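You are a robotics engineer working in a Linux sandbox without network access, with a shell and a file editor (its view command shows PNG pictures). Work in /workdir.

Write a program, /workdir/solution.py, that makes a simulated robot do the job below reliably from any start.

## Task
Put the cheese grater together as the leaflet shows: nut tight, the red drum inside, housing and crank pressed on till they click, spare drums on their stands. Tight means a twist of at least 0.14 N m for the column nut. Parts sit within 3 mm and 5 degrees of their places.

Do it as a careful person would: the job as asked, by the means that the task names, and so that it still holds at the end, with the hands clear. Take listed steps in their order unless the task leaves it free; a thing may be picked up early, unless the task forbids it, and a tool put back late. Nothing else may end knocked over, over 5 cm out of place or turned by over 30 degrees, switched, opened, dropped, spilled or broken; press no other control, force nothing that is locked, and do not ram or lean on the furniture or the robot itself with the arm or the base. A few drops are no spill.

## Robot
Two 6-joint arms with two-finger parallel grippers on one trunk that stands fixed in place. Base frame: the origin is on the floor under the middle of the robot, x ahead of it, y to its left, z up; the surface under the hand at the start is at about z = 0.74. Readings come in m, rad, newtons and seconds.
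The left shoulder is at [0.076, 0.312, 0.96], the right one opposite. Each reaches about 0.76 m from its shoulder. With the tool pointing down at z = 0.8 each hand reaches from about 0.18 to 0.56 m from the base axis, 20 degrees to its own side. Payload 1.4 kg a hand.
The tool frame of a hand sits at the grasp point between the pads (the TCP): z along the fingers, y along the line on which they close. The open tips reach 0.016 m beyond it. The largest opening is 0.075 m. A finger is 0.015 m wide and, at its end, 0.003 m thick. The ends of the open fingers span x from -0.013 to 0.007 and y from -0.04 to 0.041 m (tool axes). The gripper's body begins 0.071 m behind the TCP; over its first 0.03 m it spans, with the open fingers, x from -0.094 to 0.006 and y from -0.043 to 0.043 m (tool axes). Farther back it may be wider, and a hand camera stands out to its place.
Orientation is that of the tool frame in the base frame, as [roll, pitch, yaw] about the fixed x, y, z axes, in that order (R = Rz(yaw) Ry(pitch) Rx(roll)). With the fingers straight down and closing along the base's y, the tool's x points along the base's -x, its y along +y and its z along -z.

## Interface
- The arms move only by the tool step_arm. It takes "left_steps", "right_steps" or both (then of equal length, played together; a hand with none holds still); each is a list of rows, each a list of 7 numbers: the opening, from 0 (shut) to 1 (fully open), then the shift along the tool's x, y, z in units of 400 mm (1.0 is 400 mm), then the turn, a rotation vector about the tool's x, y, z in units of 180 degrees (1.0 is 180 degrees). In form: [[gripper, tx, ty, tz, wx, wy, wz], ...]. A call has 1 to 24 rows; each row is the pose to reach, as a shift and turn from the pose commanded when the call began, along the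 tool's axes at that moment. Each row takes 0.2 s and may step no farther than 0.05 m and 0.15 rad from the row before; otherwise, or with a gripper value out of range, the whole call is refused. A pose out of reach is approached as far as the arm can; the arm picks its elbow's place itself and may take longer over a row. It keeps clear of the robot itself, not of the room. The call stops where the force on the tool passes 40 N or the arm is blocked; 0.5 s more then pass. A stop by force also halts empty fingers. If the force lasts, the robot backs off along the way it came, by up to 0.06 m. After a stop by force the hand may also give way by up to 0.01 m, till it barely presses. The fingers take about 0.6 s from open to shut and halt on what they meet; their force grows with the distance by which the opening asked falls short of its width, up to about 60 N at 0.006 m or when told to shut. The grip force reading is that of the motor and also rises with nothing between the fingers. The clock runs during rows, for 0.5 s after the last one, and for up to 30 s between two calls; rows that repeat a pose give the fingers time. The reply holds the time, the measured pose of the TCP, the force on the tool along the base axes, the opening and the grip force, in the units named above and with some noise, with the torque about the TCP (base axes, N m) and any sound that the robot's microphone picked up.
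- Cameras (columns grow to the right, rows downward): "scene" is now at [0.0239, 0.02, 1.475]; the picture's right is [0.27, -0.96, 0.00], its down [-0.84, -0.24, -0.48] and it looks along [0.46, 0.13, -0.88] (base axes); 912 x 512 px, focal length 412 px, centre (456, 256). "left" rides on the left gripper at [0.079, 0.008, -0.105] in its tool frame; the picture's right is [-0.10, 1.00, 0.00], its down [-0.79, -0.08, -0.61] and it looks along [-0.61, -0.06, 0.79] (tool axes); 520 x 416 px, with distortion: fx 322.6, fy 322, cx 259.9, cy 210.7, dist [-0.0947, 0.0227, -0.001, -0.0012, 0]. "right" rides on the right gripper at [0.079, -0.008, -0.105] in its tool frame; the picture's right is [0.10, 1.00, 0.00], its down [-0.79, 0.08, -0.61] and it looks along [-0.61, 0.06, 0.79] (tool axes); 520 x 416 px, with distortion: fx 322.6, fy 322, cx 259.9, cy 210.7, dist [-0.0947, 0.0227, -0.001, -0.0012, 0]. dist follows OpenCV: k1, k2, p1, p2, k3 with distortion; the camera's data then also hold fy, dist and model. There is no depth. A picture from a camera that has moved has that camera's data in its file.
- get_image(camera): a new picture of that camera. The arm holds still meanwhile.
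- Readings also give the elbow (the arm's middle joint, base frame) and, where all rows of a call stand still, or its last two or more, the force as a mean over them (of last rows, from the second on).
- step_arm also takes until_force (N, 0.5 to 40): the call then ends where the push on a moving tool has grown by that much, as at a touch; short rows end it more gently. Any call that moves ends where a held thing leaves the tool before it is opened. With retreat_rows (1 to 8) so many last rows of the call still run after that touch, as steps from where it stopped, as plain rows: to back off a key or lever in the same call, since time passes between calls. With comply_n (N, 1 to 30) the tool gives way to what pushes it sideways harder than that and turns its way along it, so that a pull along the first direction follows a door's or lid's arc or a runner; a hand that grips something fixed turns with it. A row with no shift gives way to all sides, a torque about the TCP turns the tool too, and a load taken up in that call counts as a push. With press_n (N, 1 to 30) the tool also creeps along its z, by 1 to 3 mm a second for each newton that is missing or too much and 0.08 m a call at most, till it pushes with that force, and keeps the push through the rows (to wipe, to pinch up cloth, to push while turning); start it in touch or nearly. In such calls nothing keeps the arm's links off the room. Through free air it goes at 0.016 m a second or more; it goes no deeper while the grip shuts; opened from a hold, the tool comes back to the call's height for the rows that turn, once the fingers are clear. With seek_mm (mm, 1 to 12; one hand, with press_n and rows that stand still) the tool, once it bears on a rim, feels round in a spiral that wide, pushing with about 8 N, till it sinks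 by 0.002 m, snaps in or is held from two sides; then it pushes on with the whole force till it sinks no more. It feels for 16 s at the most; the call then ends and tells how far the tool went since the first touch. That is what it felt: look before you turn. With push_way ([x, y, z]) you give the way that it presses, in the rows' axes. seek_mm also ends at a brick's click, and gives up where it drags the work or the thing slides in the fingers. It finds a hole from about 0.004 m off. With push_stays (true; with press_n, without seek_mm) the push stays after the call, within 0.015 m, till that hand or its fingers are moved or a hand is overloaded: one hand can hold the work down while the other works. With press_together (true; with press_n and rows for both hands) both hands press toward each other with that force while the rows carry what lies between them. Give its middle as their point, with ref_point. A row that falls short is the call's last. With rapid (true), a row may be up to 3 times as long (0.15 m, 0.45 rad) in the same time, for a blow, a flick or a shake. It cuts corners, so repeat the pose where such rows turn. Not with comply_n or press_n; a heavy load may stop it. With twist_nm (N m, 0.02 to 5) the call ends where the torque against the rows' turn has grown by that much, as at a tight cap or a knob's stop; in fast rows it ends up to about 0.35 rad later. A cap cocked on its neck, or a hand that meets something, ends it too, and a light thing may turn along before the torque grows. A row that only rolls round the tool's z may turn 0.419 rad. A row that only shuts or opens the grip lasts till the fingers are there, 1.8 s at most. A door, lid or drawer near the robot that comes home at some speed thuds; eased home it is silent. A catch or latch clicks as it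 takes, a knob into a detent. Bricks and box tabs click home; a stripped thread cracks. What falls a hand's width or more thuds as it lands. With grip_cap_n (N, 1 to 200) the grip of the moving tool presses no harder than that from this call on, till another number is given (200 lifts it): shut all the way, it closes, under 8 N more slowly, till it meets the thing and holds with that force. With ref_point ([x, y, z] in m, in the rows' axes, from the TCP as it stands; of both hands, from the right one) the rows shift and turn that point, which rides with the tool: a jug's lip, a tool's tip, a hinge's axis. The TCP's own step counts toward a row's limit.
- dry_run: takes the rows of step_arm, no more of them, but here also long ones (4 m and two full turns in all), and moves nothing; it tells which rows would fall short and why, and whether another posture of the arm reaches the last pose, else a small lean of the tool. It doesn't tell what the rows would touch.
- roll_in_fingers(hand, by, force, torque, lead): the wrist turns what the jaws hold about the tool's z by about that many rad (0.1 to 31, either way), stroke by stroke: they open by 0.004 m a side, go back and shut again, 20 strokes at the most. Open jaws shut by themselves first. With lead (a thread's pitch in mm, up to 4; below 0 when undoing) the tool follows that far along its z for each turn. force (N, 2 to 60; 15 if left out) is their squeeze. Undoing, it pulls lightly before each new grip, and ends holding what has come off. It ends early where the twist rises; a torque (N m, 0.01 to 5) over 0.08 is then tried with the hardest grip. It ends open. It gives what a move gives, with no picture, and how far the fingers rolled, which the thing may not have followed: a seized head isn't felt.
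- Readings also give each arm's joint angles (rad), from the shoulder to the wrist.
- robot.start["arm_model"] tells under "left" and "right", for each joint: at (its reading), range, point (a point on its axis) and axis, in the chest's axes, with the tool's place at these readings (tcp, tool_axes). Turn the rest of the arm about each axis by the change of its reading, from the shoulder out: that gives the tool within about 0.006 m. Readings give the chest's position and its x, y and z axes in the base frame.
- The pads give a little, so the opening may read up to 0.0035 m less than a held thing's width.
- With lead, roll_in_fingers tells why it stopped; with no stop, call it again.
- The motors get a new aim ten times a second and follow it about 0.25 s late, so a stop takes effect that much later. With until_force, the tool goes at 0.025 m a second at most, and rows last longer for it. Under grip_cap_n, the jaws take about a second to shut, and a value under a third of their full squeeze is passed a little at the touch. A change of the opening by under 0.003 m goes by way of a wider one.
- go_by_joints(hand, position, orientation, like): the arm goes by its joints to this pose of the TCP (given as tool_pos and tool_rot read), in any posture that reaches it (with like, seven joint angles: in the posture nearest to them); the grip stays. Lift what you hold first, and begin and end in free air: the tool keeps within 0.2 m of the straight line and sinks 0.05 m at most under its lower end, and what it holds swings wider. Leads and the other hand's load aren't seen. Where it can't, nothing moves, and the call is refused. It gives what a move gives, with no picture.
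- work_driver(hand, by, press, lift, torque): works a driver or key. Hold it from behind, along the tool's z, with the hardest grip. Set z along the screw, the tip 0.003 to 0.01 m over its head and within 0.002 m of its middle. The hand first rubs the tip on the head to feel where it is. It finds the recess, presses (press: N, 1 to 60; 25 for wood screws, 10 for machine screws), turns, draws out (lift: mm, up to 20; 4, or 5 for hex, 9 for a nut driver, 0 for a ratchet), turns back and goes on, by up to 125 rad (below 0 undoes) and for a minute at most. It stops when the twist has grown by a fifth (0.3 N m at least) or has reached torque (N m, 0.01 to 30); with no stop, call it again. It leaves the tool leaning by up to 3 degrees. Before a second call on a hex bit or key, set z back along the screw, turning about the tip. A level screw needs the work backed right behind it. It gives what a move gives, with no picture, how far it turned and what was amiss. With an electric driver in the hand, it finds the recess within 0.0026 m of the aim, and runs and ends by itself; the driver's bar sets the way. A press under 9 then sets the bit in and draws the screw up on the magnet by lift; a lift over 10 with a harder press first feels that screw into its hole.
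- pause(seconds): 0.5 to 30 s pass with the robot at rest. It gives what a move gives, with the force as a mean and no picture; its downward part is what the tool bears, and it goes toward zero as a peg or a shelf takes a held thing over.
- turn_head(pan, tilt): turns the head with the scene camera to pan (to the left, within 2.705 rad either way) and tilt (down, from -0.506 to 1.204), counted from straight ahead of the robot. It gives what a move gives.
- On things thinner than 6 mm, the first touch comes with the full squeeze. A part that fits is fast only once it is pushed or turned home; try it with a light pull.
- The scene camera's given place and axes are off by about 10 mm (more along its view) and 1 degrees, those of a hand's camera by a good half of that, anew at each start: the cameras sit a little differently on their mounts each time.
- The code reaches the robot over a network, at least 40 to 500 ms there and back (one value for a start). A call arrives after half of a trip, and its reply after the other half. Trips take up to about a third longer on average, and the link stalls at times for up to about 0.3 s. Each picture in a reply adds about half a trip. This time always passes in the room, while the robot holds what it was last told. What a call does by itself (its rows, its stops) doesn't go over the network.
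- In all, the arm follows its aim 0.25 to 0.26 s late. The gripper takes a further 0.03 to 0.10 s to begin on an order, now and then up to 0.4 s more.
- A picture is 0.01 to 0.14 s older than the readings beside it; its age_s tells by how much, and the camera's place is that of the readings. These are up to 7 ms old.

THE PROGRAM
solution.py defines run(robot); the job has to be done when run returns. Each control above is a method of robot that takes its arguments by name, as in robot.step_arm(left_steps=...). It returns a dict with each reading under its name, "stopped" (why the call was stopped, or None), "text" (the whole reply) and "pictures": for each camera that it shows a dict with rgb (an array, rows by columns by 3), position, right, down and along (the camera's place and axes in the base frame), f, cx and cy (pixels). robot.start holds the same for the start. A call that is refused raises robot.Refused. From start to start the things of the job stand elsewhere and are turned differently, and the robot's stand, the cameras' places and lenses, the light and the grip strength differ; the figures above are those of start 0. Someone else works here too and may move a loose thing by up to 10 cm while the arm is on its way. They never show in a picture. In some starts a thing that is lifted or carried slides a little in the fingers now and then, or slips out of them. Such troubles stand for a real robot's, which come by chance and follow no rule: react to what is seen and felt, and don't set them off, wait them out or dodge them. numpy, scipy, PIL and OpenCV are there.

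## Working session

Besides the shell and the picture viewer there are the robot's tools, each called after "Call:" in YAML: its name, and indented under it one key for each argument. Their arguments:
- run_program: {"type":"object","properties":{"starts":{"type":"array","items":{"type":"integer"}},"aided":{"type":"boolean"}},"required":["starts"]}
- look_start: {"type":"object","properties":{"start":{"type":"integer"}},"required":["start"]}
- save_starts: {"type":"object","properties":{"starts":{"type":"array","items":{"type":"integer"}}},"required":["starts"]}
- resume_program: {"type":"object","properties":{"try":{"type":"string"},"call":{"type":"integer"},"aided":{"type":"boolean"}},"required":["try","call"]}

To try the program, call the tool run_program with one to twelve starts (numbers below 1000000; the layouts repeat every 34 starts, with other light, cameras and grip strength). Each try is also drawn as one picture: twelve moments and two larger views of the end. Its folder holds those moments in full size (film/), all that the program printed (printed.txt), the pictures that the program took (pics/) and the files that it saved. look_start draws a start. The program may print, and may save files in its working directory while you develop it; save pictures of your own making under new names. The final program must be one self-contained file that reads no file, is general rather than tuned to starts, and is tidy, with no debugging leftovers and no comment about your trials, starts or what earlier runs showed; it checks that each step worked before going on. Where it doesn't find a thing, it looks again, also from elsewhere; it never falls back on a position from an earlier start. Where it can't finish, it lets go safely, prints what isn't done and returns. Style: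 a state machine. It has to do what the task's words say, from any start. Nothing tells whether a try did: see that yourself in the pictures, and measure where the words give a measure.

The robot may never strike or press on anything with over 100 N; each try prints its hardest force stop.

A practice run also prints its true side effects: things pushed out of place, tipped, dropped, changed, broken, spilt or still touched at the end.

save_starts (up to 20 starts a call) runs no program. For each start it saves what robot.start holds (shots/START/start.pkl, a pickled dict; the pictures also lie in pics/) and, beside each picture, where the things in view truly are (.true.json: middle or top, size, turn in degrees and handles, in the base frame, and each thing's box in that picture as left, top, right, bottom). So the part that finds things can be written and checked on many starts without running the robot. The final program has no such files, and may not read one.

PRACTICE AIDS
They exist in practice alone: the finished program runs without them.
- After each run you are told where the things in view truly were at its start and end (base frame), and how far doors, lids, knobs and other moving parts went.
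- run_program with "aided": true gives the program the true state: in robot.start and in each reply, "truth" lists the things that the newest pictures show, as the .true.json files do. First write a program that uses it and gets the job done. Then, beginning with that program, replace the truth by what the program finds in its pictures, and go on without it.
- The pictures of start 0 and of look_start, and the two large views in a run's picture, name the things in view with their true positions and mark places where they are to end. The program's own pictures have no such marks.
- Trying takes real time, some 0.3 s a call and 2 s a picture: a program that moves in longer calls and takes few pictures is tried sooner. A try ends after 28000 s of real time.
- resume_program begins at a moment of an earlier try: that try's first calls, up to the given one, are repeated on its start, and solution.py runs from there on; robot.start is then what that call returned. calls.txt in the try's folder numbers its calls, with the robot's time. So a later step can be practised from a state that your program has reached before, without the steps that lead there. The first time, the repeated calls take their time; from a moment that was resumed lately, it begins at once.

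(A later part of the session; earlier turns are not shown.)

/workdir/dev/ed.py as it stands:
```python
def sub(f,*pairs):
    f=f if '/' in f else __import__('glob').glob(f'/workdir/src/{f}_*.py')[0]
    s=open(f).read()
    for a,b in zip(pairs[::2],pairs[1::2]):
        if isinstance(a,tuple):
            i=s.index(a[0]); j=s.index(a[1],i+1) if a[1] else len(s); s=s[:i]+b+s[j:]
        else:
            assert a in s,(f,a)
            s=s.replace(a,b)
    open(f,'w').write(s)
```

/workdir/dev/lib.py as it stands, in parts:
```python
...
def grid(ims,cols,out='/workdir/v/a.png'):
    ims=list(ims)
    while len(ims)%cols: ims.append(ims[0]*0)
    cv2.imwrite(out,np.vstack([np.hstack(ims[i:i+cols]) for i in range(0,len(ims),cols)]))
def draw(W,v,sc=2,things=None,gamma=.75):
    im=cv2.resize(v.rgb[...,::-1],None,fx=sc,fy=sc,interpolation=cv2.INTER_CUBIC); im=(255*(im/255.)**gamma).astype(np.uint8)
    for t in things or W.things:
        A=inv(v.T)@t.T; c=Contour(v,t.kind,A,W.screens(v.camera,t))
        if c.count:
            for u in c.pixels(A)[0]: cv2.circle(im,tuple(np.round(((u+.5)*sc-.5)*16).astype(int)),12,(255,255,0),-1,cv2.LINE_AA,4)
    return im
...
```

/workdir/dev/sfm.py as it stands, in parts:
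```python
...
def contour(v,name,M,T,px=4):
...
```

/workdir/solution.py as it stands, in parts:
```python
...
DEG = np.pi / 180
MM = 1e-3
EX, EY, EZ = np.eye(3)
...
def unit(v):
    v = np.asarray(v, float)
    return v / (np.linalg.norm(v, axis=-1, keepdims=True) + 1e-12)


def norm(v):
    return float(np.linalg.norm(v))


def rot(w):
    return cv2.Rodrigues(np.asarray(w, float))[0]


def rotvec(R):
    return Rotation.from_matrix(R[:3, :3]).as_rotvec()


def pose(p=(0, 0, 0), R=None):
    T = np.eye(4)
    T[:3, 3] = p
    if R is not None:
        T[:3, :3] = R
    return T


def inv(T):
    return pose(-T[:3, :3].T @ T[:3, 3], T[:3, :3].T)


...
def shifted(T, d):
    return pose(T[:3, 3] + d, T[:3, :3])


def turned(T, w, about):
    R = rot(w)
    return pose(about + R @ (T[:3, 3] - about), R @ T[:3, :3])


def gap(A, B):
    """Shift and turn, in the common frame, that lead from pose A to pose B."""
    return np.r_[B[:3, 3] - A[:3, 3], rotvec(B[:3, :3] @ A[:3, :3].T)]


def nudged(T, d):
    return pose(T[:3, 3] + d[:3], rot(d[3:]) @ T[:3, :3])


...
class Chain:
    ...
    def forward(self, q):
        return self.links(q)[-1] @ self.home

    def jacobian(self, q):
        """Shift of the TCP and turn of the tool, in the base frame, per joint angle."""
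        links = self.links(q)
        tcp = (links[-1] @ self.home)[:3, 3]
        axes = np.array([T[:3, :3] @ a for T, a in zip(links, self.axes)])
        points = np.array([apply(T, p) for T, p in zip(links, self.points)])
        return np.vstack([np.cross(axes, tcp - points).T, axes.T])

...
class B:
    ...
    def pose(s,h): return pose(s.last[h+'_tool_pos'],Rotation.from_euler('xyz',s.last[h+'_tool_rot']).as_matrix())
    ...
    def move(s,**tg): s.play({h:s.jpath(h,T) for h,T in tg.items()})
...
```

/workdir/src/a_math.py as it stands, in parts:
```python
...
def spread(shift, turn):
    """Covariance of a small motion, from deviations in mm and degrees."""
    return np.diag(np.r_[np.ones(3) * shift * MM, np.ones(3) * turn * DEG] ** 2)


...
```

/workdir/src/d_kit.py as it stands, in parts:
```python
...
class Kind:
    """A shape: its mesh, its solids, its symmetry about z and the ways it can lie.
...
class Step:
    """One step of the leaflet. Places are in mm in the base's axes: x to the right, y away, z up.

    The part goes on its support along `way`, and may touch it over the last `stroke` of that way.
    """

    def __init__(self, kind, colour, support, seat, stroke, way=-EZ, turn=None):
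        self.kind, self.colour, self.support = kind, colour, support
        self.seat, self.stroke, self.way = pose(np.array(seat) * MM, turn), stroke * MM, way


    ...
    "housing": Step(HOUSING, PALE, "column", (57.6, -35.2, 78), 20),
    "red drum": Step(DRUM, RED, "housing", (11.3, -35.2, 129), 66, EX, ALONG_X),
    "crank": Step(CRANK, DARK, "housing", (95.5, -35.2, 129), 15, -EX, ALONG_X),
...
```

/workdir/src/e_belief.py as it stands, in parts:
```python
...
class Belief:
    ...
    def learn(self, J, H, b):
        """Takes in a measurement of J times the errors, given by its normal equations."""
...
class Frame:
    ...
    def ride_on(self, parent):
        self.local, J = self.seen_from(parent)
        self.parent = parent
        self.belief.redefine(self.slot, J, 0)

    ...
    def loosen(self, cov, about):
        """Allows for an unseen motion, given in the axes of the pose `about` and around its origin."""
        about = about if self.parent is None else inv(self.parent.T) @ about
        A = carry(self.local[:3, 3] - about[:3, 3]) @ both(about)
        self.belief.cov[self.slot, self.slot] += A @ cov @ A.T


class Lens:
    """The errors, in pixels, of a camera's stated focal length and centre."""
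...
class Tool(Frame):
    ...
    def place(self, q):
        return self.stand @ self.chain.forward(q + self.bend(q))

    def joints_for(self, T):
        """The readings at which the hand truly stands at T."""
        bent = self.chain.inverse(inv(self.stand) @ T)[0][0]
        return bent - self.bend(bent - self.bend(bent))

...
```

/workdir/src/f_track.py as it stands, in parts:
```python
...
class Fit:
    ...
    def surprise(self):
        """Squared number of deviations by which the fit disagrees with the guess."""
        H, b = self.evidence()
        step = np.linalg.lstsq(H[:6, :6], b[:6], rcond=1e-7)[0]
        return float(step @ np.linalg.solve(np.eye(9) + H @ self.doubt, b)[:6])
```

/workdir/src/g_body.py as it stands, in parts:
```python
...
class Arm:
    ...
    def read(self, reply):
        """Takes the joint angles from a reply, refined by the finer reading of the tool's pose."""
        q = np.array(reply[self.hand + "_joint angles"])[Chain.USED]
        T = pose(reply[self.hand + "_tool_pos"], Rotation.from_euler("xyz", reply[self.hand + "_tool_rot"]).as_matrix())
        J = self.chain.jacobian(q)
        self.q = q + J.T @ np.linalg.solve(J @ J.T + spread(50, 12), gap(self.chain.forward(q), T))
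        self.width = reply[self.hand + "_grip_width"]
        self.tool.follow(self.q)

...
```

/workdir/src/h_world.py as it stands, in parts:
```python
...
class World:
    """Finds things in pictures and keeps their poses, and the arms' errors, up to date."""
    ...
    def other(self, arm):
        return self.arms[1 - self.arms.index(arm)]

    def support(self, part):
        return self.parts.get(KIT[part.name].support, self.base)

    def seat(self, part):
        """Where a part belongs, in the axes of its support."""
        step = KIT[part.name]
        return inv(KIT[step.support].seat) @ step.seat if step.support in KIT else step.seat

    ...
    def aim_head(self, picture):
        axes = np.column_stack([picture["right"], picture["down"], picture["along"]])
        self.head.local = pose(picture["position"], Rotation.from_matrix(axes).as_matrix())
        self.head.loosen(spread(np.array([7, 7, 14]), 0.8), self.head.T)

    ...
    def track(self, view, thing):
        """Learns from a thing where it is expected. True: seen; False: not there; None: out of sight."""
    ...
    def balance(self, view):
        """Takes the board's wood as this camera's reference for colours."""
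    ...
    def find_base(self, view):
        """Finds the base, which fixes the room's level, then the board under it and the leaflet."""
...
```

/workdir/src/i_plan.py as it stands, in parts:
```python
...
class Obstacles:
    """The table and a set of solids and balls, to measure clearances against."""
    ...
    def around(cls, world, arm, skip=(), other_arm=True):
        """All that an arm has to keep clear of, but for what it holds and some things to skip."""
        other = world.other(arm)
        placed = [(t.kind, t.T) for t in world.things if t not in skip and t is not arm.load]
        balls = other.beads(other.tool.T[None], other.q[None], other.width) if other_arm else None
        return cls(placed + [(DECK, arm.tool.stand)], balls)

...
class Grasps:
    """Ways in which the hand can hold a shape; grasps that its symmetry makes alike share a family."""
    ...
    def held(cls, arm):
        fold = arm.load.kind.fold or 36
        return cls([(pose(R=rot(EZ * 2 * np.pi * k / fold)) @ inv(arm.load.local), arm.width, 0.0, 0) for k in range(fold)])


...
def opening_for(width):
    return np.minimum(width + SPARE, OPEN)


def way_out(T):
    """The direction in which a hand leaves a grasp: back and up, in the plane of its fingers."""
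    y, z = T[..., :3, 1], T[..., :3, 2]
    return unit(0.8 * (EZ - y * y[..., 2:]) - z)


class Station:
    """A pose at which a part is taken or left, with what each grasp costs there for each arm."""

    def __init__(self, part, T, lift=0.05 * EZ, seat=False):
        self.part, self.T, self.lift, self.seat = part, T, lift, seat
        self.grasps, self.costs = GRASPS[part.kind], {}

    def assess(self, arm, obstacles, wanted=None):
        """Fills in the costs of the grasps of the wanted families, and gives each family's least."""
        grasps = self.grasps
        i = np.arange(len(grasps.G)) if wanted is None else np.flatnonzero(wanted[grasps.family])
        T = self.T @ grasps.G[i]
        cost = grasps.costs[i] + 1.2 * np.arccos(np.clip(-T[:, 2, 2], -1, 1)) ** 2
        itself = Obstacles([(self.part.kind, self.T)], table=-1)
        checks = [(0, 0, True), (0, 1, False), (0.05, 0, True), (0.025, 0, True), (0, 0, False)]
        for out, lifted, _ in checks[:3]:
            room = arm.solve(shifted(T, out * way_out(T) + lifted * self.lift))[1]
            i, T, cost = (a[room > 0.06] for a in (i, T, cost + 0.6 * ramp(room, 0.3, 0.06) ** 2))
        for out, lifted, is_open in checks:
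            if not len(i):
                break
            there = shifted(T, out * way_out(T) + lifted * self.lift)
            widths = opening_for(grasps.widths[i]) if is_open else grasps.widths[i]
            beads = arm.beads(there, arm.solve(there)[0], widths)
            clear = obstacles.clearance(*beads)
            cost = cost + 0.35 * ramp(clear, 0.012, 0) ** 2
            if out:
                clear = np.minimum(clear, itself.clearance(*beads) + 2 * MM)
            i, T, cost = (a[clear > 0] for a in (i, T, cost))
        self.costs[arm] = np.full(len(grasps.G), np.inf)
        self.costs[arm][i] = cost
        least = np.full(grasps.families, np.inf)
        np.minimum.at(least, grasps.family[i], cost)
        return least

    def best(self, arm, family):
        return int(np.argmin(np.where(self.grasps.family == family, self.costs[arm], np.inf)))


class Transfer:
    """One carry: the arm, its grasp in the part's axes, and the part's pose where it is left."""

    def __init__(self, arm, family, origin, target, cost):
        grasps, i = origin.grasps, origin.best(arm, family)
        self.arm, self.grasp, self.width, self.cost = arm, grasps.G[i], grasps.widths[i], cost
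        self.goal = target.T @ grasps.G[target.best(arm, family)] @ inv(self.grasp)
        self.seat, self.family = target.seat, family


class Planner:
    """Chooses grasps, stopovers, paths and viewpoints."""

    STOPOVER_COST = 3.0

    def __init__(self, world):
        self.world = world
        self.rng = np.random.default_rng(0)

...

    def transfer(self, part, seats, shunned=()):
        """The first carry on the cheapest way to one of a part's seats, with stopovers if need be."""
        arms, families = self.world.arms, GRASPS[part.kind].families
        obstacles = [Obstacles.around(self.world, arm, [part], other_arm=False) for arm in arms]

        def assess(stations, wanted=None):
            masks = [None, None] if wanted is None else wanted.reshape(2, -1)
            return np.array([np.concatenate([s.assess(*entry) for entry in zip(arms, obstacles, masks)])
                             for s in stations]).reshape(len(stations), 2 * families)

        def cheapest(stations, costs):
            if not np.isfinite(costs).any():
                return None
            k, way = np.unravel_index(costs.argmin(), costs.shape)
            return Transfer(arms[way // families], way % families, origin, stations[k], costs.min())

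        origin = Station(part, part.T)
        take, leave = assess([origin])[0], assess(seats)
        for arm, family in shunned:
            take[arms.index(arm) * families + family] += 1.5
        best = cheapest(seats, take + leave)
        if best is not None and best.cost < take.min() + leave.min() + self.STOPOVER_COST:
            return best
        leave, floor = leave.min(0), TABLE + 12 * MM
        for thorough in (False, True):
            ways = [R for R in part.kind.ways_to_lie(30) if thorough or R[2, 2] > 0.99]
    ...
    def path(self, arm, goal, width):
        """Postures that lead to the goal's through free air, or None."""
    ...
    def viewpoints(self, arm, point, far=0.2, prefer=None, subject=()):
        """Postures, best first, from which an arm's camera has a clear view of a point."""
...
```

```bash
cd /workdir; cat > /tmp/e.py <<'E'
import sys; sys.path.insert(0,'dev')
from ed import sub
sub('g',"spread(50, 12)","spread(0.05, 0.012) / 1e-3 ** 2")
sub('d',"""    The part goes on its support along `way`, and may touch it over the last `stroke` of that way.
""","""    The part goes on its support along `way` and may touch it over the last `stroke` of that way.
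    It is brought to `hover` before that, and the hand lets go of it `short` of its seat.
""","way=-EZ, turn=None):","way=-EZ, turn=None, hover=12, short=0):",
"self.seat, self.stroke, self.way = pose(np.array(seat) * MM, turn), stroke * MM, way","""self.seat, self.way = pose(np.array(seat) * MM, turn), way
        self.stroke, self.hover, self.short = stroke * MM, hover * MM, short * MM""",
"66, EX, ALONG_X)","66, EX, ALONG_X, hover=34, short=7)")
sub('i',"""    def __init__(self, part, T, lift=0.05 * EZ, seat=False):
        self.part, self.T, self.lift, self.seat = part, T, lift, seat
        self.grasps, self.costs = GRASPS[part.kind], {}
""","""    def __init__(self, part, T, lift=0.04 * EZ, seat=False):
        self.part, self.T, self.lift, self.seat = part, T, lift, seat
        self.grasps, self.costs = GRASPS[part.kind], {}
""",
("class Transfer:","class Planner"),'''class Transfer:
    """One carry: the arm, its grasp in the part's axes, and the station where the part is left."""

    def __init__(self, arm, family, origin, target, cost):
        i = origin.best(arm, family)
        self.arm, self.grasp, self.width = arm, origin.grasps.G[i], origin.grasps.widths[i]
        self.family, self.target, self.cost = family, target, cost


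''',
"    def transfer(self, part, seats, shunned=()):",'''    def seats(self, part):
        """The stations at which a part is let go of when it has been fitted."""
        world, step = self.world, KIT[part.name]
        way = world.base.T[:3, :3] @ step.way
        T = shifted(world.support(part).T @ world.seat(part), -step.short * way)
        return [Station(part, T @ pose(R=rot(EZ * roll * DEG)), (step.short - step.stroke - step.hover) * way, True)
                for roll in range(0, 360, 20 if part.kind is CRANK else 360)]

    def placing(self, arm, stations):
        """The best pose at which an arm can leave its load, held as it is, at one of some stations."""
        obstacles, grasps = Obstacles.around(self.world, arm, other_arm=False), Grasps.held(arm)
        for station in stations:
            station.grasps = grasps
        costs = [station.assess(arm, obstacles, slack=1)[0] for station in stations]
        if not np.isfinite(costs).any():
            return None
        station = stations[np.argmin(costs)]
        return station.T @ grasps.G[station.best(arm, 0)] @ arm.load.local

    def transfer(self, part, shunned=()):''',
"        origin = Station(part, part.T)\n","        origin, seats = Station(part, part.T), self.seats(part)\n",
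"def assess(self, arm, obstacles, wanted=None):","def assess(self, arm, obstacles, wanted=None, slack=0):",
"a[room > 0.06]","a[room > 0.06 - 0.05 * slack]","a[clear > 0]","a[clear > -2 * MM * slack]")
E
python3 /tmp/e.py
cat > src/j_move.py <<'E'


# ----------------------------------------------------------------------------
# Moving the arms
# ----------------------------------------------------------------------------

class Mishap(Exception):
    """A step did not work."""


def line(A, B, step):
    """Poses from A, which is left out, to B."""
    d = gap(A, B)
    count = 1 + int(max(norm(d[:3]), 0.15 * norm(d[3:])) / step)
    return [nudged(A, d * k / count) for k in range(1, count + 1)]


class Driver:
    """Moves the arms by their joint angles, allowing for the joints' friction and softness."""

    FRICTION = np.array([4.5, 12, 8, 5, 5, 5.5]) * 1e-3
    STIFFNESS = np.array([80, 80, 80, 10, 10, 10])

    def __init__(self, robot, world, planner):
        self.robot, self.world, self.planner = robot, world, planner
        self.clock, self.told = robot.start["clock"], ""

    def call(self, control, **arguments):
        try:
            reply = getattr(self.robot, control)(**arguments)
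        except self.robot.Refused as refusal:
            raise Mishap(f"{control} was refused: {refusal}") from None
        for arm in self.world.arms:
            arm.read(reply)
        self.clock, self.told = reply["clock"], self.told + reply["text"]
        return reply

    def anchor(self, arm):
        """Gives an arm a known commanded pose, where it stands, for later rows to count from."""
        aim = arm.q + arm.droop
        T = arm.chain.forward(aim)
        self.call("go_by_joints", hand=arm.hand, position=T[:3, 3].tolist(),
                  orientation=Rotation.from_matrix(T[:3, :3]).as_euler("xyz").tolist(),
                  like=np.insert(aim, 2, 0).tolist())
        arm.aim, arm.anchored = aim, True

    @staticmethod
    def rows_needed(arm, a, b):
        """The length of a move between two postures, in rows."""
        T = [arm.chain.forward(q) for q in np.linspace(a, b, 2 + int(norm(b - a) / 0.1))]
        steps = np.array([gap(A, B) for A, B in zip(T, T[1:])]).reshape(-1, 2, 3)
        return len(steps) * (np.linalg.norm(steps, axis=2) / [0.047, 0.14]).max()

    def play(self, routes, **options):
        """Commands each arm through its postures, with as many rows between them as they need."""
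        rows = {arm: [q for a, b in zip([arm.aim, *route], route)
                      for q in np.linspace(a, b, 2 + int(self.rows_needed(arm, a, b)))[1:]]
                for arm, route in routes.items()}
        count = max(map(len, rows.values()))
        for first in range(0, count, 24):
            chunks = {arm: (qs + qs[-1:] * count)[first:min(first + 24, count)] for arm, qs in rows.items()}
            steps = {}
            for arm, chunk in chunks.items():
                moves = inv(arm.chain.forward(arm.aim)) @ [arm.chain.forward(q) for q in chunk]
                steps[arm.hand + "_steps"] = [np.r_[arm.opening / OPEN, D[:3, 3] / 0.4, rotvec(D) / np.pi].tolist()
                                              for D in moves]
            reply = self.call("step_arm", **steps, **options)
            trouble = reply["stopped"] or ("out of reach" in reply["text"] and "a pose was out of reach")
            for arm, chunk in chunks.items():
                arm.aim, arm.anchored = (arm.q + arm.droop, False) if trouble else (chunk[-1], arm.anchored)
            if trouble:
                raise Mishap(f"the arm was stopped: {trouble}")

    def travel(self, arm, goal, opening=None):
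        """Takes an arm to a posture through free air."""
        if not arm.anchored:
            self.anchor(arm)
        route = self.planner.path(arm, goal, max(arm.width, opening or 0))
        if route is None:
            raise Mishap(f"the {arm.hand} arm has no free way")
        last = goal - [q for q in (arm.q + 1e-6, *route) if norm(q - goal) > 0][-1]
        lead = np.tanh(last / 0.005)
        aim, row = goal + arm.droop + self.FRICTION * lead, last / max(self.rows_needed(arm, goal - last, goal), 1)
        arm.opening = arm.opening if opening is None else opening
        before = arm.q
        self.play({arm: [q for q in route if norm(q - goal) > 0] + [aim - 0.6 * row, aim - 0.15 * row, aim]})
        arm.lead = lead
        self.learn_droop(arm, before)

    def learn_droop(self, arm, before):
        """Finds how far each joint rests from its command, apart from friction, after a free move."""
        lag = arm.aim - arm.q
        moved = (arm.q - before) * arm.lead > 0.002
        stuck = np.clip(arm.droop, lag - self.FRICTION, lag + self.FRICTION)
        arm.droop = np.clip(np.where(moved, lag - self.FRICTION * arm.lead, stuck), -0.03, 0.03)

    def glide(self, arm, poses, push=None):
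        """Takes the hand through true poses, a row each; push is the force it is to exert in each."""
        route, q = [], arm.q
        for T, force in zip(poses, np.broadcast_to(0 if push is None else push, (len(poses), 3))):
            target = arm.tool.joints_for(T)
            arm.lead = np.clip((target - q) / 0.0006, -1, 1)
            give = arm.chain.jacobian(target)[:3].T @ force / self.STIFFNESS
            route.append(target + arm.droop + self.FRICTION * arm.lead + give)
            q = target
        self.play({arm: route})

    def settle(self, arm, T, tolerance=0.6 * MM, step=15 * MM):
        """Takes the hand straight to a true pose in free air, and corrects it until it is there."""
        for _ in range(4):
            before, miss = arm.q, gap(arm.tool.T, T)
            if max(norm(miss[:3]), 0.06 * norm(miss[3:])) < tolerance:
                break
            self.glide(arm, line(arm.tool.T, T, step))
            self.learn_droop(arm, before)

    def grip(self, arm, opening, **options):
        arm.opening = opening
        self.play({arm: [arm.aim]}, **options)
E
cat > src/k_eyes.py <<'E'


# ----------------------------------------------------------------------------
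# Looking
# ----------------------------------------------------------------------------

class Eyes:
    """Takes pictures, moving the head or a hand to do so, and learns from them."""

    def __init__(self, robot, world, planner, driver):
        self.robot, self.world, self.planner, self.driver = robot, world, planner, driver
        self.head_moved = True

    def turn_head(self, pan, tilt):
        self.driver.call("turn_head", pan=pan, tilt=tilt)
        self.head_moved = True

    def look(self, camera):
        """A new view, with the camera placed by the fixed things in it."""
        world = self.world
        picture = self.robot.get_image(camera=camera.name)["pictures"][camera.name]
        if camera is world.head and self.head_moved:
            world.aim_head(picture)
            self.head_moved = False
        view = world.view(camera, picture)
        if world.base.known:
            world.track(view, world.base)
            world.track(view, world.board)
            world.balance(view)
            for part in world.parts.values():
                if part.seated:
                    world.track(view, part)
        return view

    def look_at(self, arm, point, far=0.2, prefer=None, subject=()):
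        """Takes an arm's camera to where it sees a point, and looks; None if there is no such place."""
        for q in self.planner.viewpoints(arm, point, far, prefer, subject)[:4]:
            if self.planner.path(arm, q, OPEN) is not None:
                self.driver.travel(arm, q, OPEN)
                return self.look(arm.camera)
        return None

    def scan(self):
        """Checks with the head where the loose parts lie, and searches for those that are not there."""
        world = self.world
        view = self.look(world.head)
        loose = [part for part in world.parts.values() if not part.seated and part.parent is None]
        lost = [part for part in loose if not part.known or world.track(view, part) is False]
        for part in lost:
            part.known = False
        for part in sorted(lost, key=lambda part: SEARCH_ORDER.index(part.name)):
            world.find(view, part)

    def calibrate(self, arm):
        """Looks at the base from several sides, which tells where the hand and its camera truly are."""
        base, inward = self.world.base, -np.sign(arm.chain.points[0, 1])
        for far, heading, dip in ((0.3, 40, 60), (0.22, 10, 40), (0.2, 85, 45), (0.18, 45, 75)):
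            wanted = rot(EZ * inward * heading * DEG) @ rot(EY * dip * DEG) @ EX
            self.look_at(arm, base.middle, far, lambda sight: 6 * np.linalg.norm(sight - wanted, axis=1), [base])


SEARCH_ORDER = ["red drum", "green drum", "blue drum", "pusher", "cup", "nut", "crank", "housing", "column", "chute"]
E
cat > src/l_skill.py <<'E'


# ----------------------------------------------------------------------------
# Handling the parts
# ----------------------------------------------------------------------------

class Fitter:
    """Picks parts up, carries them and fits them."""

    def __init__(self, world, planner, driver, eyes):
        self.world, self.planner, self.driver, self.eyes = world, planner, driver, eyes

    def rest(self, arm):
        if norm(arm.q - REST) > 0.2:
            self.driver.travel(arm, REST)

    def approach(self, part, transfer):
        """Brings the open hand before its grasp. True if the part still lies there."""
        arm, T = transfer.arm, part.T @ transfer.grasp
        self.driver.travel(arm, arm.tool.joints_for(shifted(T, 0.05 * way_out(T))), opening_for(transfer.width))
        part.loosen(spread(1, 1), pose(part.middle))
        return self.world.track(self.eyes.look(arm.camera), part)

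    def grasp(self, part, transfer):
        arm, T = transfer.arm, part.T @ transfer.grasp
        self.driver.settle(arm, T, 1.2 * MM)
        self.driver.grip(arm, 0.0)
        if abs(arm.width - transfer.width + 1.5 * MM) > 5 * MM:
            raise Mishap(f"the fingers closed to {arm.width / MM:.0f} mm on the {part.name}")
        self.take_in_hand(arm, part, transfer.grasp)
        self.driver.settle(arm, shifted(arm.tool.T, 0.04 * EZ), 8 * MM)
        self.see_load(arm)

    def take_in_hand(self, arm, part, grasp):
        """Lets a part ride on the hand, centred and squared by the pads."""
        arm.load = part
        part.ride_on(arm.tool)
        part.loosen(spread(np.array([1, 3, 1]), np.array([2, 1.5, 3])), arm.tool.T)
        J = carry(-part.local[:3, 3]) @ self.world.belief.rows(part.slot)
        H = np.linalg.inv(spread(np.array([20, 0.4, 20]), np.array([1, 20, 20])))
        self.world.belief.learn(J, H, H @ gap(part.local @ grasp, np.eye(4)))

    def see_load(self, arm, view=None):
        """Checks that a part is still in the hand, and sees how it sits there."""
        part = arm.load
        if arm.width < 12 * MM:
            raise Mishap(f"the {part.name} slipped out of the fingers")
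        view = view or self.eyes.look(arm.camera)
        for slip in (0.5, 3, 8):
            part.loosen(spread(slip * np.array([1, 0.1, 1]), slip * np.array([0.2, 1.5, 0.2])), arm.tool.T)
            if self.world.track(view, part) is not False:
                return
        raise Mishap(f"the {part.name} is not seen in the hand")

    def let_go(self, arm):
        """Opens the fingers and draws the hand back."""
        if arm.load is not None:
            arm.load.ride_on(None)
            arm.load.loosen(spread(1.5, 1.5), pose(arm.load.middle))
            arm.load = None
        self.driver.grip(arm, float(opening_for(arm.width)))
        self.driver.settle(arm, shifted(arm.tool.T, 0.05 * way_out(arm.tool.T)), 10 * MM)

    def set_down(self, arm, T):
        part = arm.load
        self.driver.travel(arm, arm.tool.joints_for(shifted(T, 0.03 * EZ) @ inv(part.local)))
        self.see_load(arm)
        self.driver.settle(arm, shifted(T, 4 * MM * EZ) @ inv(part.local), 2 * MM)
        self.driver.glide(arm, line(arm.tool.T, shifted(T, -2 * MM * EZ) @ inv(part.local), 3 * MM))
        self.let_go(arm)


class Joint:
    """A part in a hand on its way into its seat."""

    def __init__(self, fitter, arm, goal):
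        self.fitter, self.driver, self.world, self.arm, self.part = fitter, fitter.driver, fitter.world, arm, arm.load
        self.step, self.support = KIT[self.part.name], self.world.support(self.part)
        self.way = self.world.base.T[:3, :3] @ self.step.way
        self.goal = inv(self.support.T) @ shifted(goal, self.step.short * self.way)

    def hand_at(self, height, aside=0.0):
        """The pose of the hand that has the part so far short of its seat."""
        return shifted(self.support.T @ self.goal, aside - height * self.way) @ inv(self.part.local)

    def offset(self):
        """How far the part is short of its seat, how far beside its way there, and how far turned."""
        d = gap(self.part.T, self.support.T @ self.goal)
        return d[:3] @ self.way, norm(np.cross(d[:3], self.way)), norm(d[3:])

    def bring(self):
        self.driver.travel(self.arm, self.arm.tool.joints_for(self.hand_at(self.step.stroke + self.step.hover)))
        self.fitter.see_load(self.arm)

    def watch(self):
        """Has the other hand's camera look at the joint from another side than this hand's does."""
        point = (self.support.T @ self.goal)[:3, 3] - self.step.stroke * self.way
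        own = unit(np.cross(point - self.arm.camera.T[:3, 3], self.way))
        view = self.fitter.eyes.look_at(self.world.other(self.arm), point, 0.17,
                                        lambda sight: -4 * np.abs(sight @ own), [self.support, self.part])
        if view is not None:
            self.world.track(view, self.part)

    def align(self):
        for _ in range(3):
            self.driver.settle(self.arm, self.hand_at(self.step.stroke + 4 * MM))
            self.fitter.see_load(self.arm)
            _, aside, turn = self.offset()
            if aside < 0.8 * MM and turn < 1 * DEG:
                break

    def advance(self, height, force=0.0, step=4 * MM):
        poses = line(self.arm.tool.T, self.hand_at(height), step)
        poses += poses[-1:] * 2
        self.driver.glide(self.arm, poses, np.r_[np.zeros(len(poses) - 2), 0.5, 1][:, None] * force * self.way)
E
cat > src/m_job.py <<'E'


# ----------------------------------------------------------------------------
# The job
# ----------------------------------------------------------------------------

PARKED = np.array([-1.75, 0.1, 1.76, 1.2, np.pi / 2, 0])


class Job:
    """The state machine. Each state is a method that returns the next one."""

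    def __init__(self, robot):
        self.world = World(robot.start)
        self.planner = Planner(self.world)
        self.driver = Driver(robot, self.world, self.planner)
        self.eyes = Eyes(robot, self.world, self.planner, self.driver)
        self.fitter = Fitter(self.world, self.planner, self.driver, self.eyes)
        self.part = self.transfer = self.joint = None

    def survey(self):
        world = self.world
        for arm in world.arms:
            self.driver.anchor(arm)
        self.driver.play({arm: [PARKED] for arm in world.arms})
        self.eyes.turn_head(0.0, 1.1)
        world.find_base(self.eyes.look(world.head))
        self.eyes.scan()
        return self.calibrate

    def calibrate(self):
        for arm in self.world.arms:
            self.fitter.rest(self.world.other(arm))
            self.eyes.calibrate(arm)
        return self.choose

    def choose(self):
        self.part = next((part for part in self.world.parts.values() if not part.seated), None)
        return self.locate if self.part else None

    def locate(self):
        self.eyes.scan()
        return self.inspect

    def inspect(self):
        world, part = self.world, self.part
        arm = min(world.arms, key=lambda arm: norm(arm.chain.points[0] - part.middle))
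        self.fitter.rest(world.other(arm))
        view = self.eyes.look_at(arm, part.middle, 0.2, lambda sight: 4 * np.abs(sight[:, 2] + 0.78), [part])
        if not world.find(view, part, part.middle, 0.02):
            raise Mishap("not found")
        return self.plan

    def plan(self):
        self.transfer = self.planner.transfer(self.part)
        return self.pick

    def pick(self):
        self.fitter.rest(self.world.other(self.transfer.arm))
        if not self.fitter.approach(self.part, self.transfer):
            raise Mishap("moved")
        self.fitter.grasp(self.part, self.transfer)
        return self.carry

    def carry(self):
        arm = self.transfer.arm
        if not self.transfer.target.seat:
            self.fitter.set_down(arm, self.planner.placing(arm, [self.transfer.target]))
            return self.inspect
        self.joint = Joint(self.fitter, arm, self.planner.placing(arm, self.planner.seats(self.part)))
        self.joint.bring()
        return self.fit
E
cat > dev/tail.py <<'E'

# ---- dev harness ----
import pickle, io, time, traceback, os, sys
np.set_printoptions(precision=1,suppress=True,linewidth=200)
_G=globals()
_TN={'base':'grater base','column':'grater column','nut':'column nut','green drum':'fine drum','blue drum':'medium drum','red drum':'coarse drum','housing':'grater housing','crank':'grater crank','chute':'feed chute','pusher':'food pusher','cup':'catch cup'}
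_OUT=[None]
def say(*a):
    if _OUT[0] is None: _OUT[0]=open('o.txt','w')
    print(*a,file=_OUT[0],flush=True)
def _named():
    d={k:v for k,v in _G.items() if isinstance(v,Kind) or (isinstance(v,type) and v.__module__==Kind.__module__)}
    for k,v in list(d.items()):
        if isinstance(v,Kind) and v in GRASPS: d['grasps '+k]=GRASPS[v]
    return d
class _P(pickle.Pickler):
    def __init__(s,f): super().__init__(f); s.ids={id(v):k for k,v in _named().items()}
    def persistent_id(s,o): return 'robot' if isinstance(o,Rec) else s.ids.get(id(o))
def dump(o,path):
    with open(path,'wb') as f: _P(f).dump(o)
def load(path,robot=None):
    u=pickle.Unpickler(open(path,'rb')); d=_named(); d['robot']=robot
    class U(pickle.Unpickler):
        def persistent_load(s,k): return d[k]
    return U(open(path,'rb')).load()
class Rec:
    def __init__(s,r,n=0): s.r=r; s.start=r.start; s.Refused=r.Refused; s.n=n; s.f=open('log.pkl','wb'); s.truth={}; s.last=r.start; s.job=None; pickle.dump(('start',n,{},r.start),s.f)
    def __getattr__(s,name):
        def f(**kw):
            r=getattr(s.r,name)(**kw); s.n+=1
            pickle.dump((name,s.n,kw,r),s.f); s.f.flush()
            if name=='get_image':
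                s.truth={t['name']:t for t in (r.get('truth') or [])} if not isinstance(r.get('truth'),dict) else {t['name']:t for t in r['truth']['things']}
                if s.job: dump(s.job.world,'w%03d.pkl'%s.n)
                say('  #%d pic %s'%(s.n,kw['camera']))
            else:
                s.last=r
                notes=[l for l in r['text'].split('\n') if l and not l.startswith(('left_','right_','chest','head','clock','right joints','left joints'))]
                if notes or r['stopped']: say('  #%d NOTE'%s.n,r['stopped'],notes)
            return r
        return f
def _hook(rec):
    tr,fit,find,settle=World.track,World.fit,World.find,Driver.settle
    def fit2(w,v,t):
        r=fit(w,v,t); _G['_FIT']=r[0]; return r
    def terr(t):
        e=rec.truth.get(_TN.get(t.name)); return '' if e is None else 'err %s tilt %.1f/%d'%((t.middle-e['centre'])*1e3,np.arccos(np.clip(t.T[2,2],-1,1))/DEG,e['tilt'])
    def tr2(w,v,t,*a,**k):
        r=tr(w,v,t,*a,**k); f=_G['_FIT']
        if r is not None and (r is False or VERBOSE or t is rec.job.part): say('     %s %s q%.2f n%d s%.0f d%s %s'%(t.name,r,f.quality,f.contour.count,f.surprise(),np.r_[f.step[:3]*1e3,f.step[3:6]/DEG],terr(t)))
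        return r
    def find2(w,v,t,*a,**k):
        r=find(w,v,t,*a,**k); say('     find',t.name,r,'%.2f'%getattr(t,'score',0),terr(t) if r else ''); return r
    def settle2(d,arm,T,*a,**k):
        n=rec.n; r=settle(d,arm,T,*a,**k); g=gap(arm.tool.T,T)
        if VERBOSE: say('  settle',rec.n-n,g[:3]*1e3,g[3:]/DEG,'droop',arm.droop*1e3)
        return r
    World.track,World.fit,World.find,Driver.settle=tr2,fit2,find2,settle2
def drive(robot,stop=None):
    rec=Rec(robot,RESUME[1] if RESUME else 0); _hook(rec); _G['REC']=rec
    if RESUME:
        job,name=load('/workdir/runs/%s/s%03d.pkl'%RESUME,rec); state=getattr(job,name)
    else: job=Job(rec); state=job.survey
    rec.job=job; t0=time.time()
    try:
        while state:
            dump((job,state.__name__),'s%03d.pkl'%rec.n)
            say('== #%d t=%.0f real=%.0f cpu=%.0f %s %s'%(rec.n,job.driver.clock,time.time()-t0,time.process_time(),state.__name__,job.part.name if job.part else ''))
            if stop and stop(job,state): break
            state=job.step(state) if hasattr(job,'step') else state()
    except Exception: say(traceback.format_exc()); print(traceback.format_exc()[-600:])
    return job
E
cat > dev/mk.py <<'E'
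"""mk.py [experiment file] [run dir, call]"""
import glob,sys,os
s=''.join(open(f).read() for f in sorted(glob.glob('/workdir/src/*.py')))
a=sys.argv[1:]
if a:
    s+='\nVERBOSE=%s\nRESUME=%r\n'%(os.environ.get('V','0'),(a[1],int(a[2])) if len(a)>1 else None)+open('/workdir/dev/tail.py').read()
    s+=open(a[0]).read() if a[0]!='-' else 'def run(robot): drive(robot)\n'
compile(s,'s','exec'); open('/workdir/solution.py','w').write(s)
E
cat > dev/e2.py <<'E'
def st(j,tag):
    a=j.arm; o=j.offset(); say('   >',tag,'#%d'%REC.n,'h %.1f side %.1f turn %.1f'%(o[0]*1e3,o[1]*1e3,o[2]/DEG),'lag',(a.aim-a.q-a.droop)*1e3,'F',REC.last[a.hand+'_ft_force'],'M',REC.last[a.hand+'_wrist_torque'],'w',a.width)
def fit(self):
    j=self.joint; st(j,'brought'); j.align(); st(j,'aligned'); j.watch(); st(j,'watched'); j.align(); st(j,'aligned')
    j.advance(0,3); st(j,'in'); o=self.world.other(j.arm)
    self.fitter.see_load(j.arm); self.fitter.see_load(j.arm,self.eyes.look(o.camera)); st(j,'seen')
    self.fitter.let_go(j.arm); self.world.track(self.eyes.look(j.arm.camera),self.part); st(j,'left')
    self.part.seated=True
    return self.choose
Job.fit=fit
def run(robot): drive(robot,lambda job,s: s.__name__=='fit' and job.part.name=='nut')
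E
cat > /tmp/e.py <<'E'
import sys; sys.path.insert(0,'dev')
from ed import sub
sub('e',"self.name, self.lens, self.cast = name, Lens(belief), None","self.name, self.lens, self.cast = name, Lens(belief), np.array([5.0, 0.27, 0.49])")
E
python3 /tmp/e.py; V=1 python3 dev/mk.py dev/e2.py
```

```text
(no output)
```

Call:
run_program:
  starts: [4]
  aided: true

```text
start 4: the program ran to its end; ended at 66 s after 28 calls; force stops 0; side effects: none; picture: runs/010_start4/film.png
truly, at the start (base frame, m): grater column middle [0.381, -0.299, 0.795], turned 125.0 degrees; coarse drum middle [0.257, 0.332, 0.784], turned 0.0 degrees; fine drum middle [0.46, 0.311, 0.802], turned 91.0 degrees; medium drum middle [0.47, 0.49, 0.802], turned 142.0 degrees; feed chute middle [0.333, -0.196, 0.779], turned 164.0 degrees; food pusher middle [0.286, 0.485, 0.793], turned -80.0 degrees; catch cup middle [0.37, 0.398, 0.778], turned 26.0 degrees; column nut middle [0.278, 0.103, 0.761], turned -50.0 degrees; grater housing middle [0.483, -0.091, 0.801], turned 88.0 degrees; grater crank middle [0.249, -0.116, 0.763], turned 0.0 degrees; grater board middle [0.347, 0.112, 0.759], turned -90.0 degrees; grater base middle [0.402, 0.112, 0.768], turned -90.0 degrees; green napkin middle [0.3, 0.783, 0.76], its own corners [[0.321, 0.768, 0.74], [0.283, 0.662, 0.741], [0.346, 0.743, 0.751], [0.282, 0.927, 0.741]], 18% lying open; red striped towel middle [0.555, 0.732, 0.759], its own corners [[0.53, 0.819, 0.753], [0.464, 0.699, 0.741], [0.542, 0.623, 0.742], [0.729, 0.771, 0.742]], 31% lying open
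truly, at the end (base frame, m): grater column middle [0.381, -0.299, 0.795], turned 125.0 degrees; coarse drum middle [0.257, 0.332, 0.784], turned 0.0 degrees; fine drum middle [0.46, 0.311, 0.802], turned 91.0 degrees; medium drum middle [0.47, 0.49, 0.802], turned 142.0 degrees; feed chute middle [0.333, -0.196, 0.779], turned 164.0 degrees; food pusher middle [0.286, 0.485, 0.793], turned -80.0 degrees; catch cup middle [0.37, 0.398, 0.778], turned 26.0 degrees; column nut middle [0.278, 0.103, 0.761], turned -50.0 degrees; grater housing middle [0.483, -0.091, 0.801], turned 88.0 degrees; grater crank middle [0.249, -0.116, 0.763], turned 0.0 degrees; grater board middle [0.347, 0.112, 0.759], turned -90.0 degrees; grater base middle [0.402, 0.112, 0.768], turned -90.0 degrees; green napkin middle [0.3, 0.783, 0.76], its own corners [[0.321, 0.768, 0.74], [0.283, 0.662, 0.741], [0.346, 0.743, 0.751], [0.282, 0.927, 0.741]], 18% lying open
Traceback (most recent call last):
  File "solution.py", line 1960, in drive
    state=job.step(state) if hasattr(job,'step') else state()
                                                      ~~~~~^^
  File "solution.py", line 1874, in pick
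    self.fitter.rest(self.world.other(self.transfer.arm))
                                      ^^^^^^^^^^^^^^^^^
AttributeError: 'NoneType' object has no attribute 'arm'
```

```bash
cd /workdir; cat runs/010_start4/o.txt; cat > dev/show.py <<'E'
"""show.py run n n n : pictures with the belief (as of the next saved state) drawn in"""
exec(open('/workdir/dev/lib.py').read()); VERBOSE=0; exec(open('/workdir/dev/tail.py').read())
def calls(run):
    f=open(f'/workdir/runs/{run}/log.pkl','rb'); out={}
    while True:
        try: e=pickle.load(f)
        except Exception: return out
        out[e[1]]=e
def rundir(r): return os.path.basename(sorted(glob.glob(f'/workdir/runs/{r}*'))[0])
def world_at(run,n,after=False):
    if not after: return load(f'/workdir/runs/{run}/w{n:03d}.pkl')
    fs=sorted((int(os.path.basename(f)[1:-4])+(.5 if '/s' in f[-10:] else 0),f) for f in glob.glob(f'/workdir/runs/{run}/[sw][0-9]*.pkl'))
    f=([f for k,f in fs if k>n] or [fs[-1][1]])[0]; o=load(f); return o if isinstance(o,World) else o[0].world
if __name__=='__main__' and len(sys.argv)>2 and sys.argv[0].endswith('show.py'):
    run=rundir(sys.argv[1]); L=calls(run); ims=[]
    for a in sys.argv[2:]:
        raw=a.endswith('r'); n=int(a.rstrip('r')); c=L[n][2]['camera']; p=L[n][3]['pictures'][c]
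        f=f'/workdir/runs/{run}/a{n:03d}.pkl'; W=load(f) if os.path.exists(f) else world_at(run,n)
        cam={x.name:x for x in [W.head]+[a.camera for a in W.arms]}[c]; v=W.view(cam,p)
        im=draw(W,v,1.7 if len(sys.argv)>3 else 2.4,things=[W.leaflet] if raw else None)
        if c=='scene' and len(sys.argv)>3: im=im[150:721,333:1217]
        ims.append(im)
    grid(ims,min(2,len(ims)))
E
python3 - <<'E'
import sys; sys.path.insert(0,'/workdir/dev')
from ed import sub
sub('/workdir/dev/tail.py',"            r=getattr(s.r,name)(**kw); s.n+=1\n","            s.after(); r=getattr(s.r,name)(**kw); s.n+=1\n",
"    def __getattr__(s,name):","    def after(s):\n        if s.job and os.path.exists('w%03d.pkl'%s.n): dump(s.job.world,'a%03d.pkl'%s.n)\n    def __getattr__(s,name):",
"    return job\n","    rec.after(); return job\n")
E
python3 dev/show.py 010 8 10 22 28
```

```text
== #0 t=0 real=0 cpu=2 survey 
  #5 pic scene
     base True q0.78 n522 s10 d[ 0.9  5.3 -2.7  0.   0.   0. ] 
     find base True 1.22 
     base True q0.77 n526 s3 d[ 0.7  0.8 -5.3  1.1  0.3  0.1] 
     board True q0.78 n346 s1 d[-0.1 -0.2  1.2 -0.1  0.5  0. ] 
     leaflet True q0.95 n152 s9 d[-0.   3.  -1.5  0.   0.   0. ] 
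     find leaflet True 1.29 
  #6 pic scene
     base True q0.77 n524 s1 d[ 0.   0.1 -0.6  0.2 -0.   0. ] 
     board True q0.78 n351 s1 d[-0.5  0.1  0.  -0.2  0.2  0. ] 
     red drum True q0.69 n130 s0 d[ 0.1  0.   0.1  0.   0.5 -0. ] err [-16.5   0.5  -5.4] tilt 91.5/90
     find red drum True 1.09 err [-16.5   0.5  -5.4] tilt 91.5/90
     green drum True q0.68 n122 s1 d[ 0.7 -0.1 -2.   0.3 -0.1 -0.3] err [-22.   -2.1   2.9] tilt 4.6/0
     find green drum True 0.98 err [-22.   -2.1   2.9] tilt 4.6/0
     blue drum True q0.64 n103 s2 d[ 2.1 -0.1 -3.2  0.1  0.8  1.2] err [-24.2  -1.9   2.1] tilt 5.9/0
     find blue drum True 0.97 err [-24.2  -1.9   2.1] tilt 5.9/0
     pusher True q0.74 n83 s0 d[-0.1 -0.   0.1  0.  -0.1  0.1] err [-20.6  -0.4  -0.3] tilt 1.1/0
     find pusher True 1.15 err [-20.6  -0.4  -0.3] tilt 1.1/0
     cup True q0.76 n57 s9 d[-0.4  0.2  1.  -0.1  0.5  0.4] err [-19.8   1.3  -2.9] tilt 0.8/0
     find cup True 1.12 err [-19.8   1.3  -2.9] tilt 0.8/0
     nut True q0.81 n22 s3 d[ 0.   0.1  0.2 -0.1  0.   0. ] err [-13.4  -3.2  -1.6] tilt 0.1/0
     find nut True 1.20 err [-13.4  -3.2  -1.6] tilt 0.1/0
     crank True q0.87 n48 s0 d[-0.7 -0.7  0.2  0.   0.4  1.3] err [-9.6 -4.9 -0.1] tilt 90.5/90
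     find crank True 1.33 err [-9.6 -4.9 -0.1] tilt 90.5/90
     housing True q0.82 n93 s2 d[-0.3  0.9 -5.2 -0.1  0.2 -0.1] err [-8.4 -0.2 -3.9] tilt 1.4/0
     find housing True 1.18 err [-8.4 -0.2 -3.9] tilt 1.4/0
     column True q0.82 n137 s0 d[-1.1 -0.1 -2.5  0.4  0.2  0.2] err [-6.6 -0.6  2.1] tilt 1.1/0
     find column True 1.37 err [-6.6 -0.6  2.1] tilt 1.1/0
     chute True q0.55 n178 s2 d[-0.2  0.1  0.7  0.  -1.1 -0. ] err [-5.8 -2.8 -1.7] tilt 3.2/0
     find chute True 1.06 err [-5.8 -2.8 -1.7] tilt 3.2/0
== #6 t=7 real=27 cpu=15 calibrate 
  #10 pic left
     base True q0.72 n567 s2 d[ 6.2  6.5  6.1 -2.5 -0.6 -0.2] err [-11.6   0.2  -0. ] tilt 0.0/0
  #12 pic left
     base True q0.70 n537 s2 d[ 0.3 -0.  -0.7 -0.3  0.6 -0.2] err [-11.5  -0.3  -0. ] tilt 0.0/0
  #14 pic left
     base True q0.66 n574 s4 d[ 2.6 -5.8 -1.7  0.6  0.2 -0.1] err [-12.4   0.6  -0. ] tilt 0.0/0
     board True q0.88 n156 s9 d[ 0.4 -1.   1.4 -0.2  0.1  0.2] 
  #16 pic left
     base True q0.76 n511 s2 d[-0.8  1.  -1.   0.3 -0.2  0. ] err [-12.1   0.9  -0. ] tilt 0.0/0
  #19 pic right
     base True q0.71 n540 s7 d[-10.1   1.    5.1   3.5   0.3   0.2] err [-6.4  1.5 -0. ] tilt 0.0/0
     board True q0.95 n160 s4 d[-0.  -0.3  0.5  0.1 -0.   0. ] 
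  #21 pic right
     base True q0.73 n567 s1 d[-0.8  1.2  0.1 -0.1  0.1 -0.4] err [-6.6  1.9 -0. ] tilt 0.0/0
  #23 pic right
     base True q0.73 n597 s2 d[ 0.6 -3.2 -2.6  0.5  0.2  0.5] err [-6.   2.5 -0. ] tilt 0.0/0
     board True q0.86 n186 s6 d[ 0.6 -0.4  1.6  0.1 -0.2  0. ] 
  #25 pic right
     base True q0.72 n575 s7 d[ 1.6  2.4  1.9 -0.6  0.6  0.2] err [-7.   2.4 -0. ] tilt 0.0/0
== #25 t=59 real=101 cpu=17 choose 
== #25 t=59 real=101 cpu=17 locate column
  #26 pic scene
     base True q0.70 n205 s1 d[-0.  -0.1 -0.5  0.  -0.   0. ] err [-7.2  2.3 -0. ] tilt 0.0/0
     board True q0.94 n248 s1 d[-0.3  0.1  0.8 -0.1  0.  -0.1] 
     column True q0.63 n131 s0 d[-0.4 -0.  -0.8  0.2 -0.1  0.1] err [0.2 3.  2. ] tilt 0.8/0
     green drum True q0.68 n122 s0 d[ 0.5 -0.  -1.3  0.1 -0.2 -0.4] err [-13.7   0.6   4.5] tilt 4.9/0
     blue drum True q0.64 n105 s3 d[ 1.4 -0.  -2.7  0.1  0.5  1.7] err [-16.2  -0.4   5.2] tilt 6.3/0
     housing True q0.79 n97 s1 d[-0.2  0.1 -2.5  0.2 -0.  -0.1] err [-1.9  3.1 -1.8] tilt 1.0/0
     red drum True q0.70 n130 s0 d[ 0.1  0.  -0.4  0.  -0.  -0.1] err [-7.5  4.  -4.9] tilt 91.5/90
     pusher True q0.75 n83 s1 d[ 0.2  0.2  0.2 -0.4 -0.2 -0.8] err [-11.1   3.2  -0.3] tilt 1.2/0
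     cup True q0.79 n57 s5 d[-0.6  0.1  0.8 -0.2  0.1  0.3] err [-10.3   5.1  -3.1] tilt 0.8/0
== #26 t=59 real=103 cpu=18 inspect column
  #28 pic right
     base True q0.78 n154 s2 d[-0.8  2.  -0.2 -0.3 -0.  -0. ] err [-6.7  2.5 -0. ] tilt 0.0/0
     board True q0.87 n172 s6 d[ 0.2  0.1 -0.8  0.1  0.   0.2] 
     find column True 0.66 err [-83.1 -28.8 -35.8] tilt 152.5/0
== #28 t=65 real=115 cpu=23 plan column
== #28 t=65 real=121 cpu=28 pick column
Traceback (most recent call last):
  File "solution.py", line 1960, in drive
    state=job.step(state) if hasattr(job,'step') else state()
                                                      ~~~~~^^
  File "solution.py", line 1874, in pick
    self.fitter.rest(self.world.other(self.transfer.arm))
                                      ^^^^^^^^^^^^^^^^^
AttributeError: 'NoneType' object has no attribute 'arm'
Traceback (most recent call last):
  File "/workdir/dev/show.py", line 17, in <module>
    raw=a.endswith('r'); n=int(a.rstrip('r')); c=L[n][2]['camera']; p=L[n][3]['pictures'][c]
                                                 ~~~~~~~^^^^^^^^^^
KeyError: 'camera'
```

```bash
cd /workdir; python3 dev/show.py 010 26 12 23 28
```

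```text
(no output)
```

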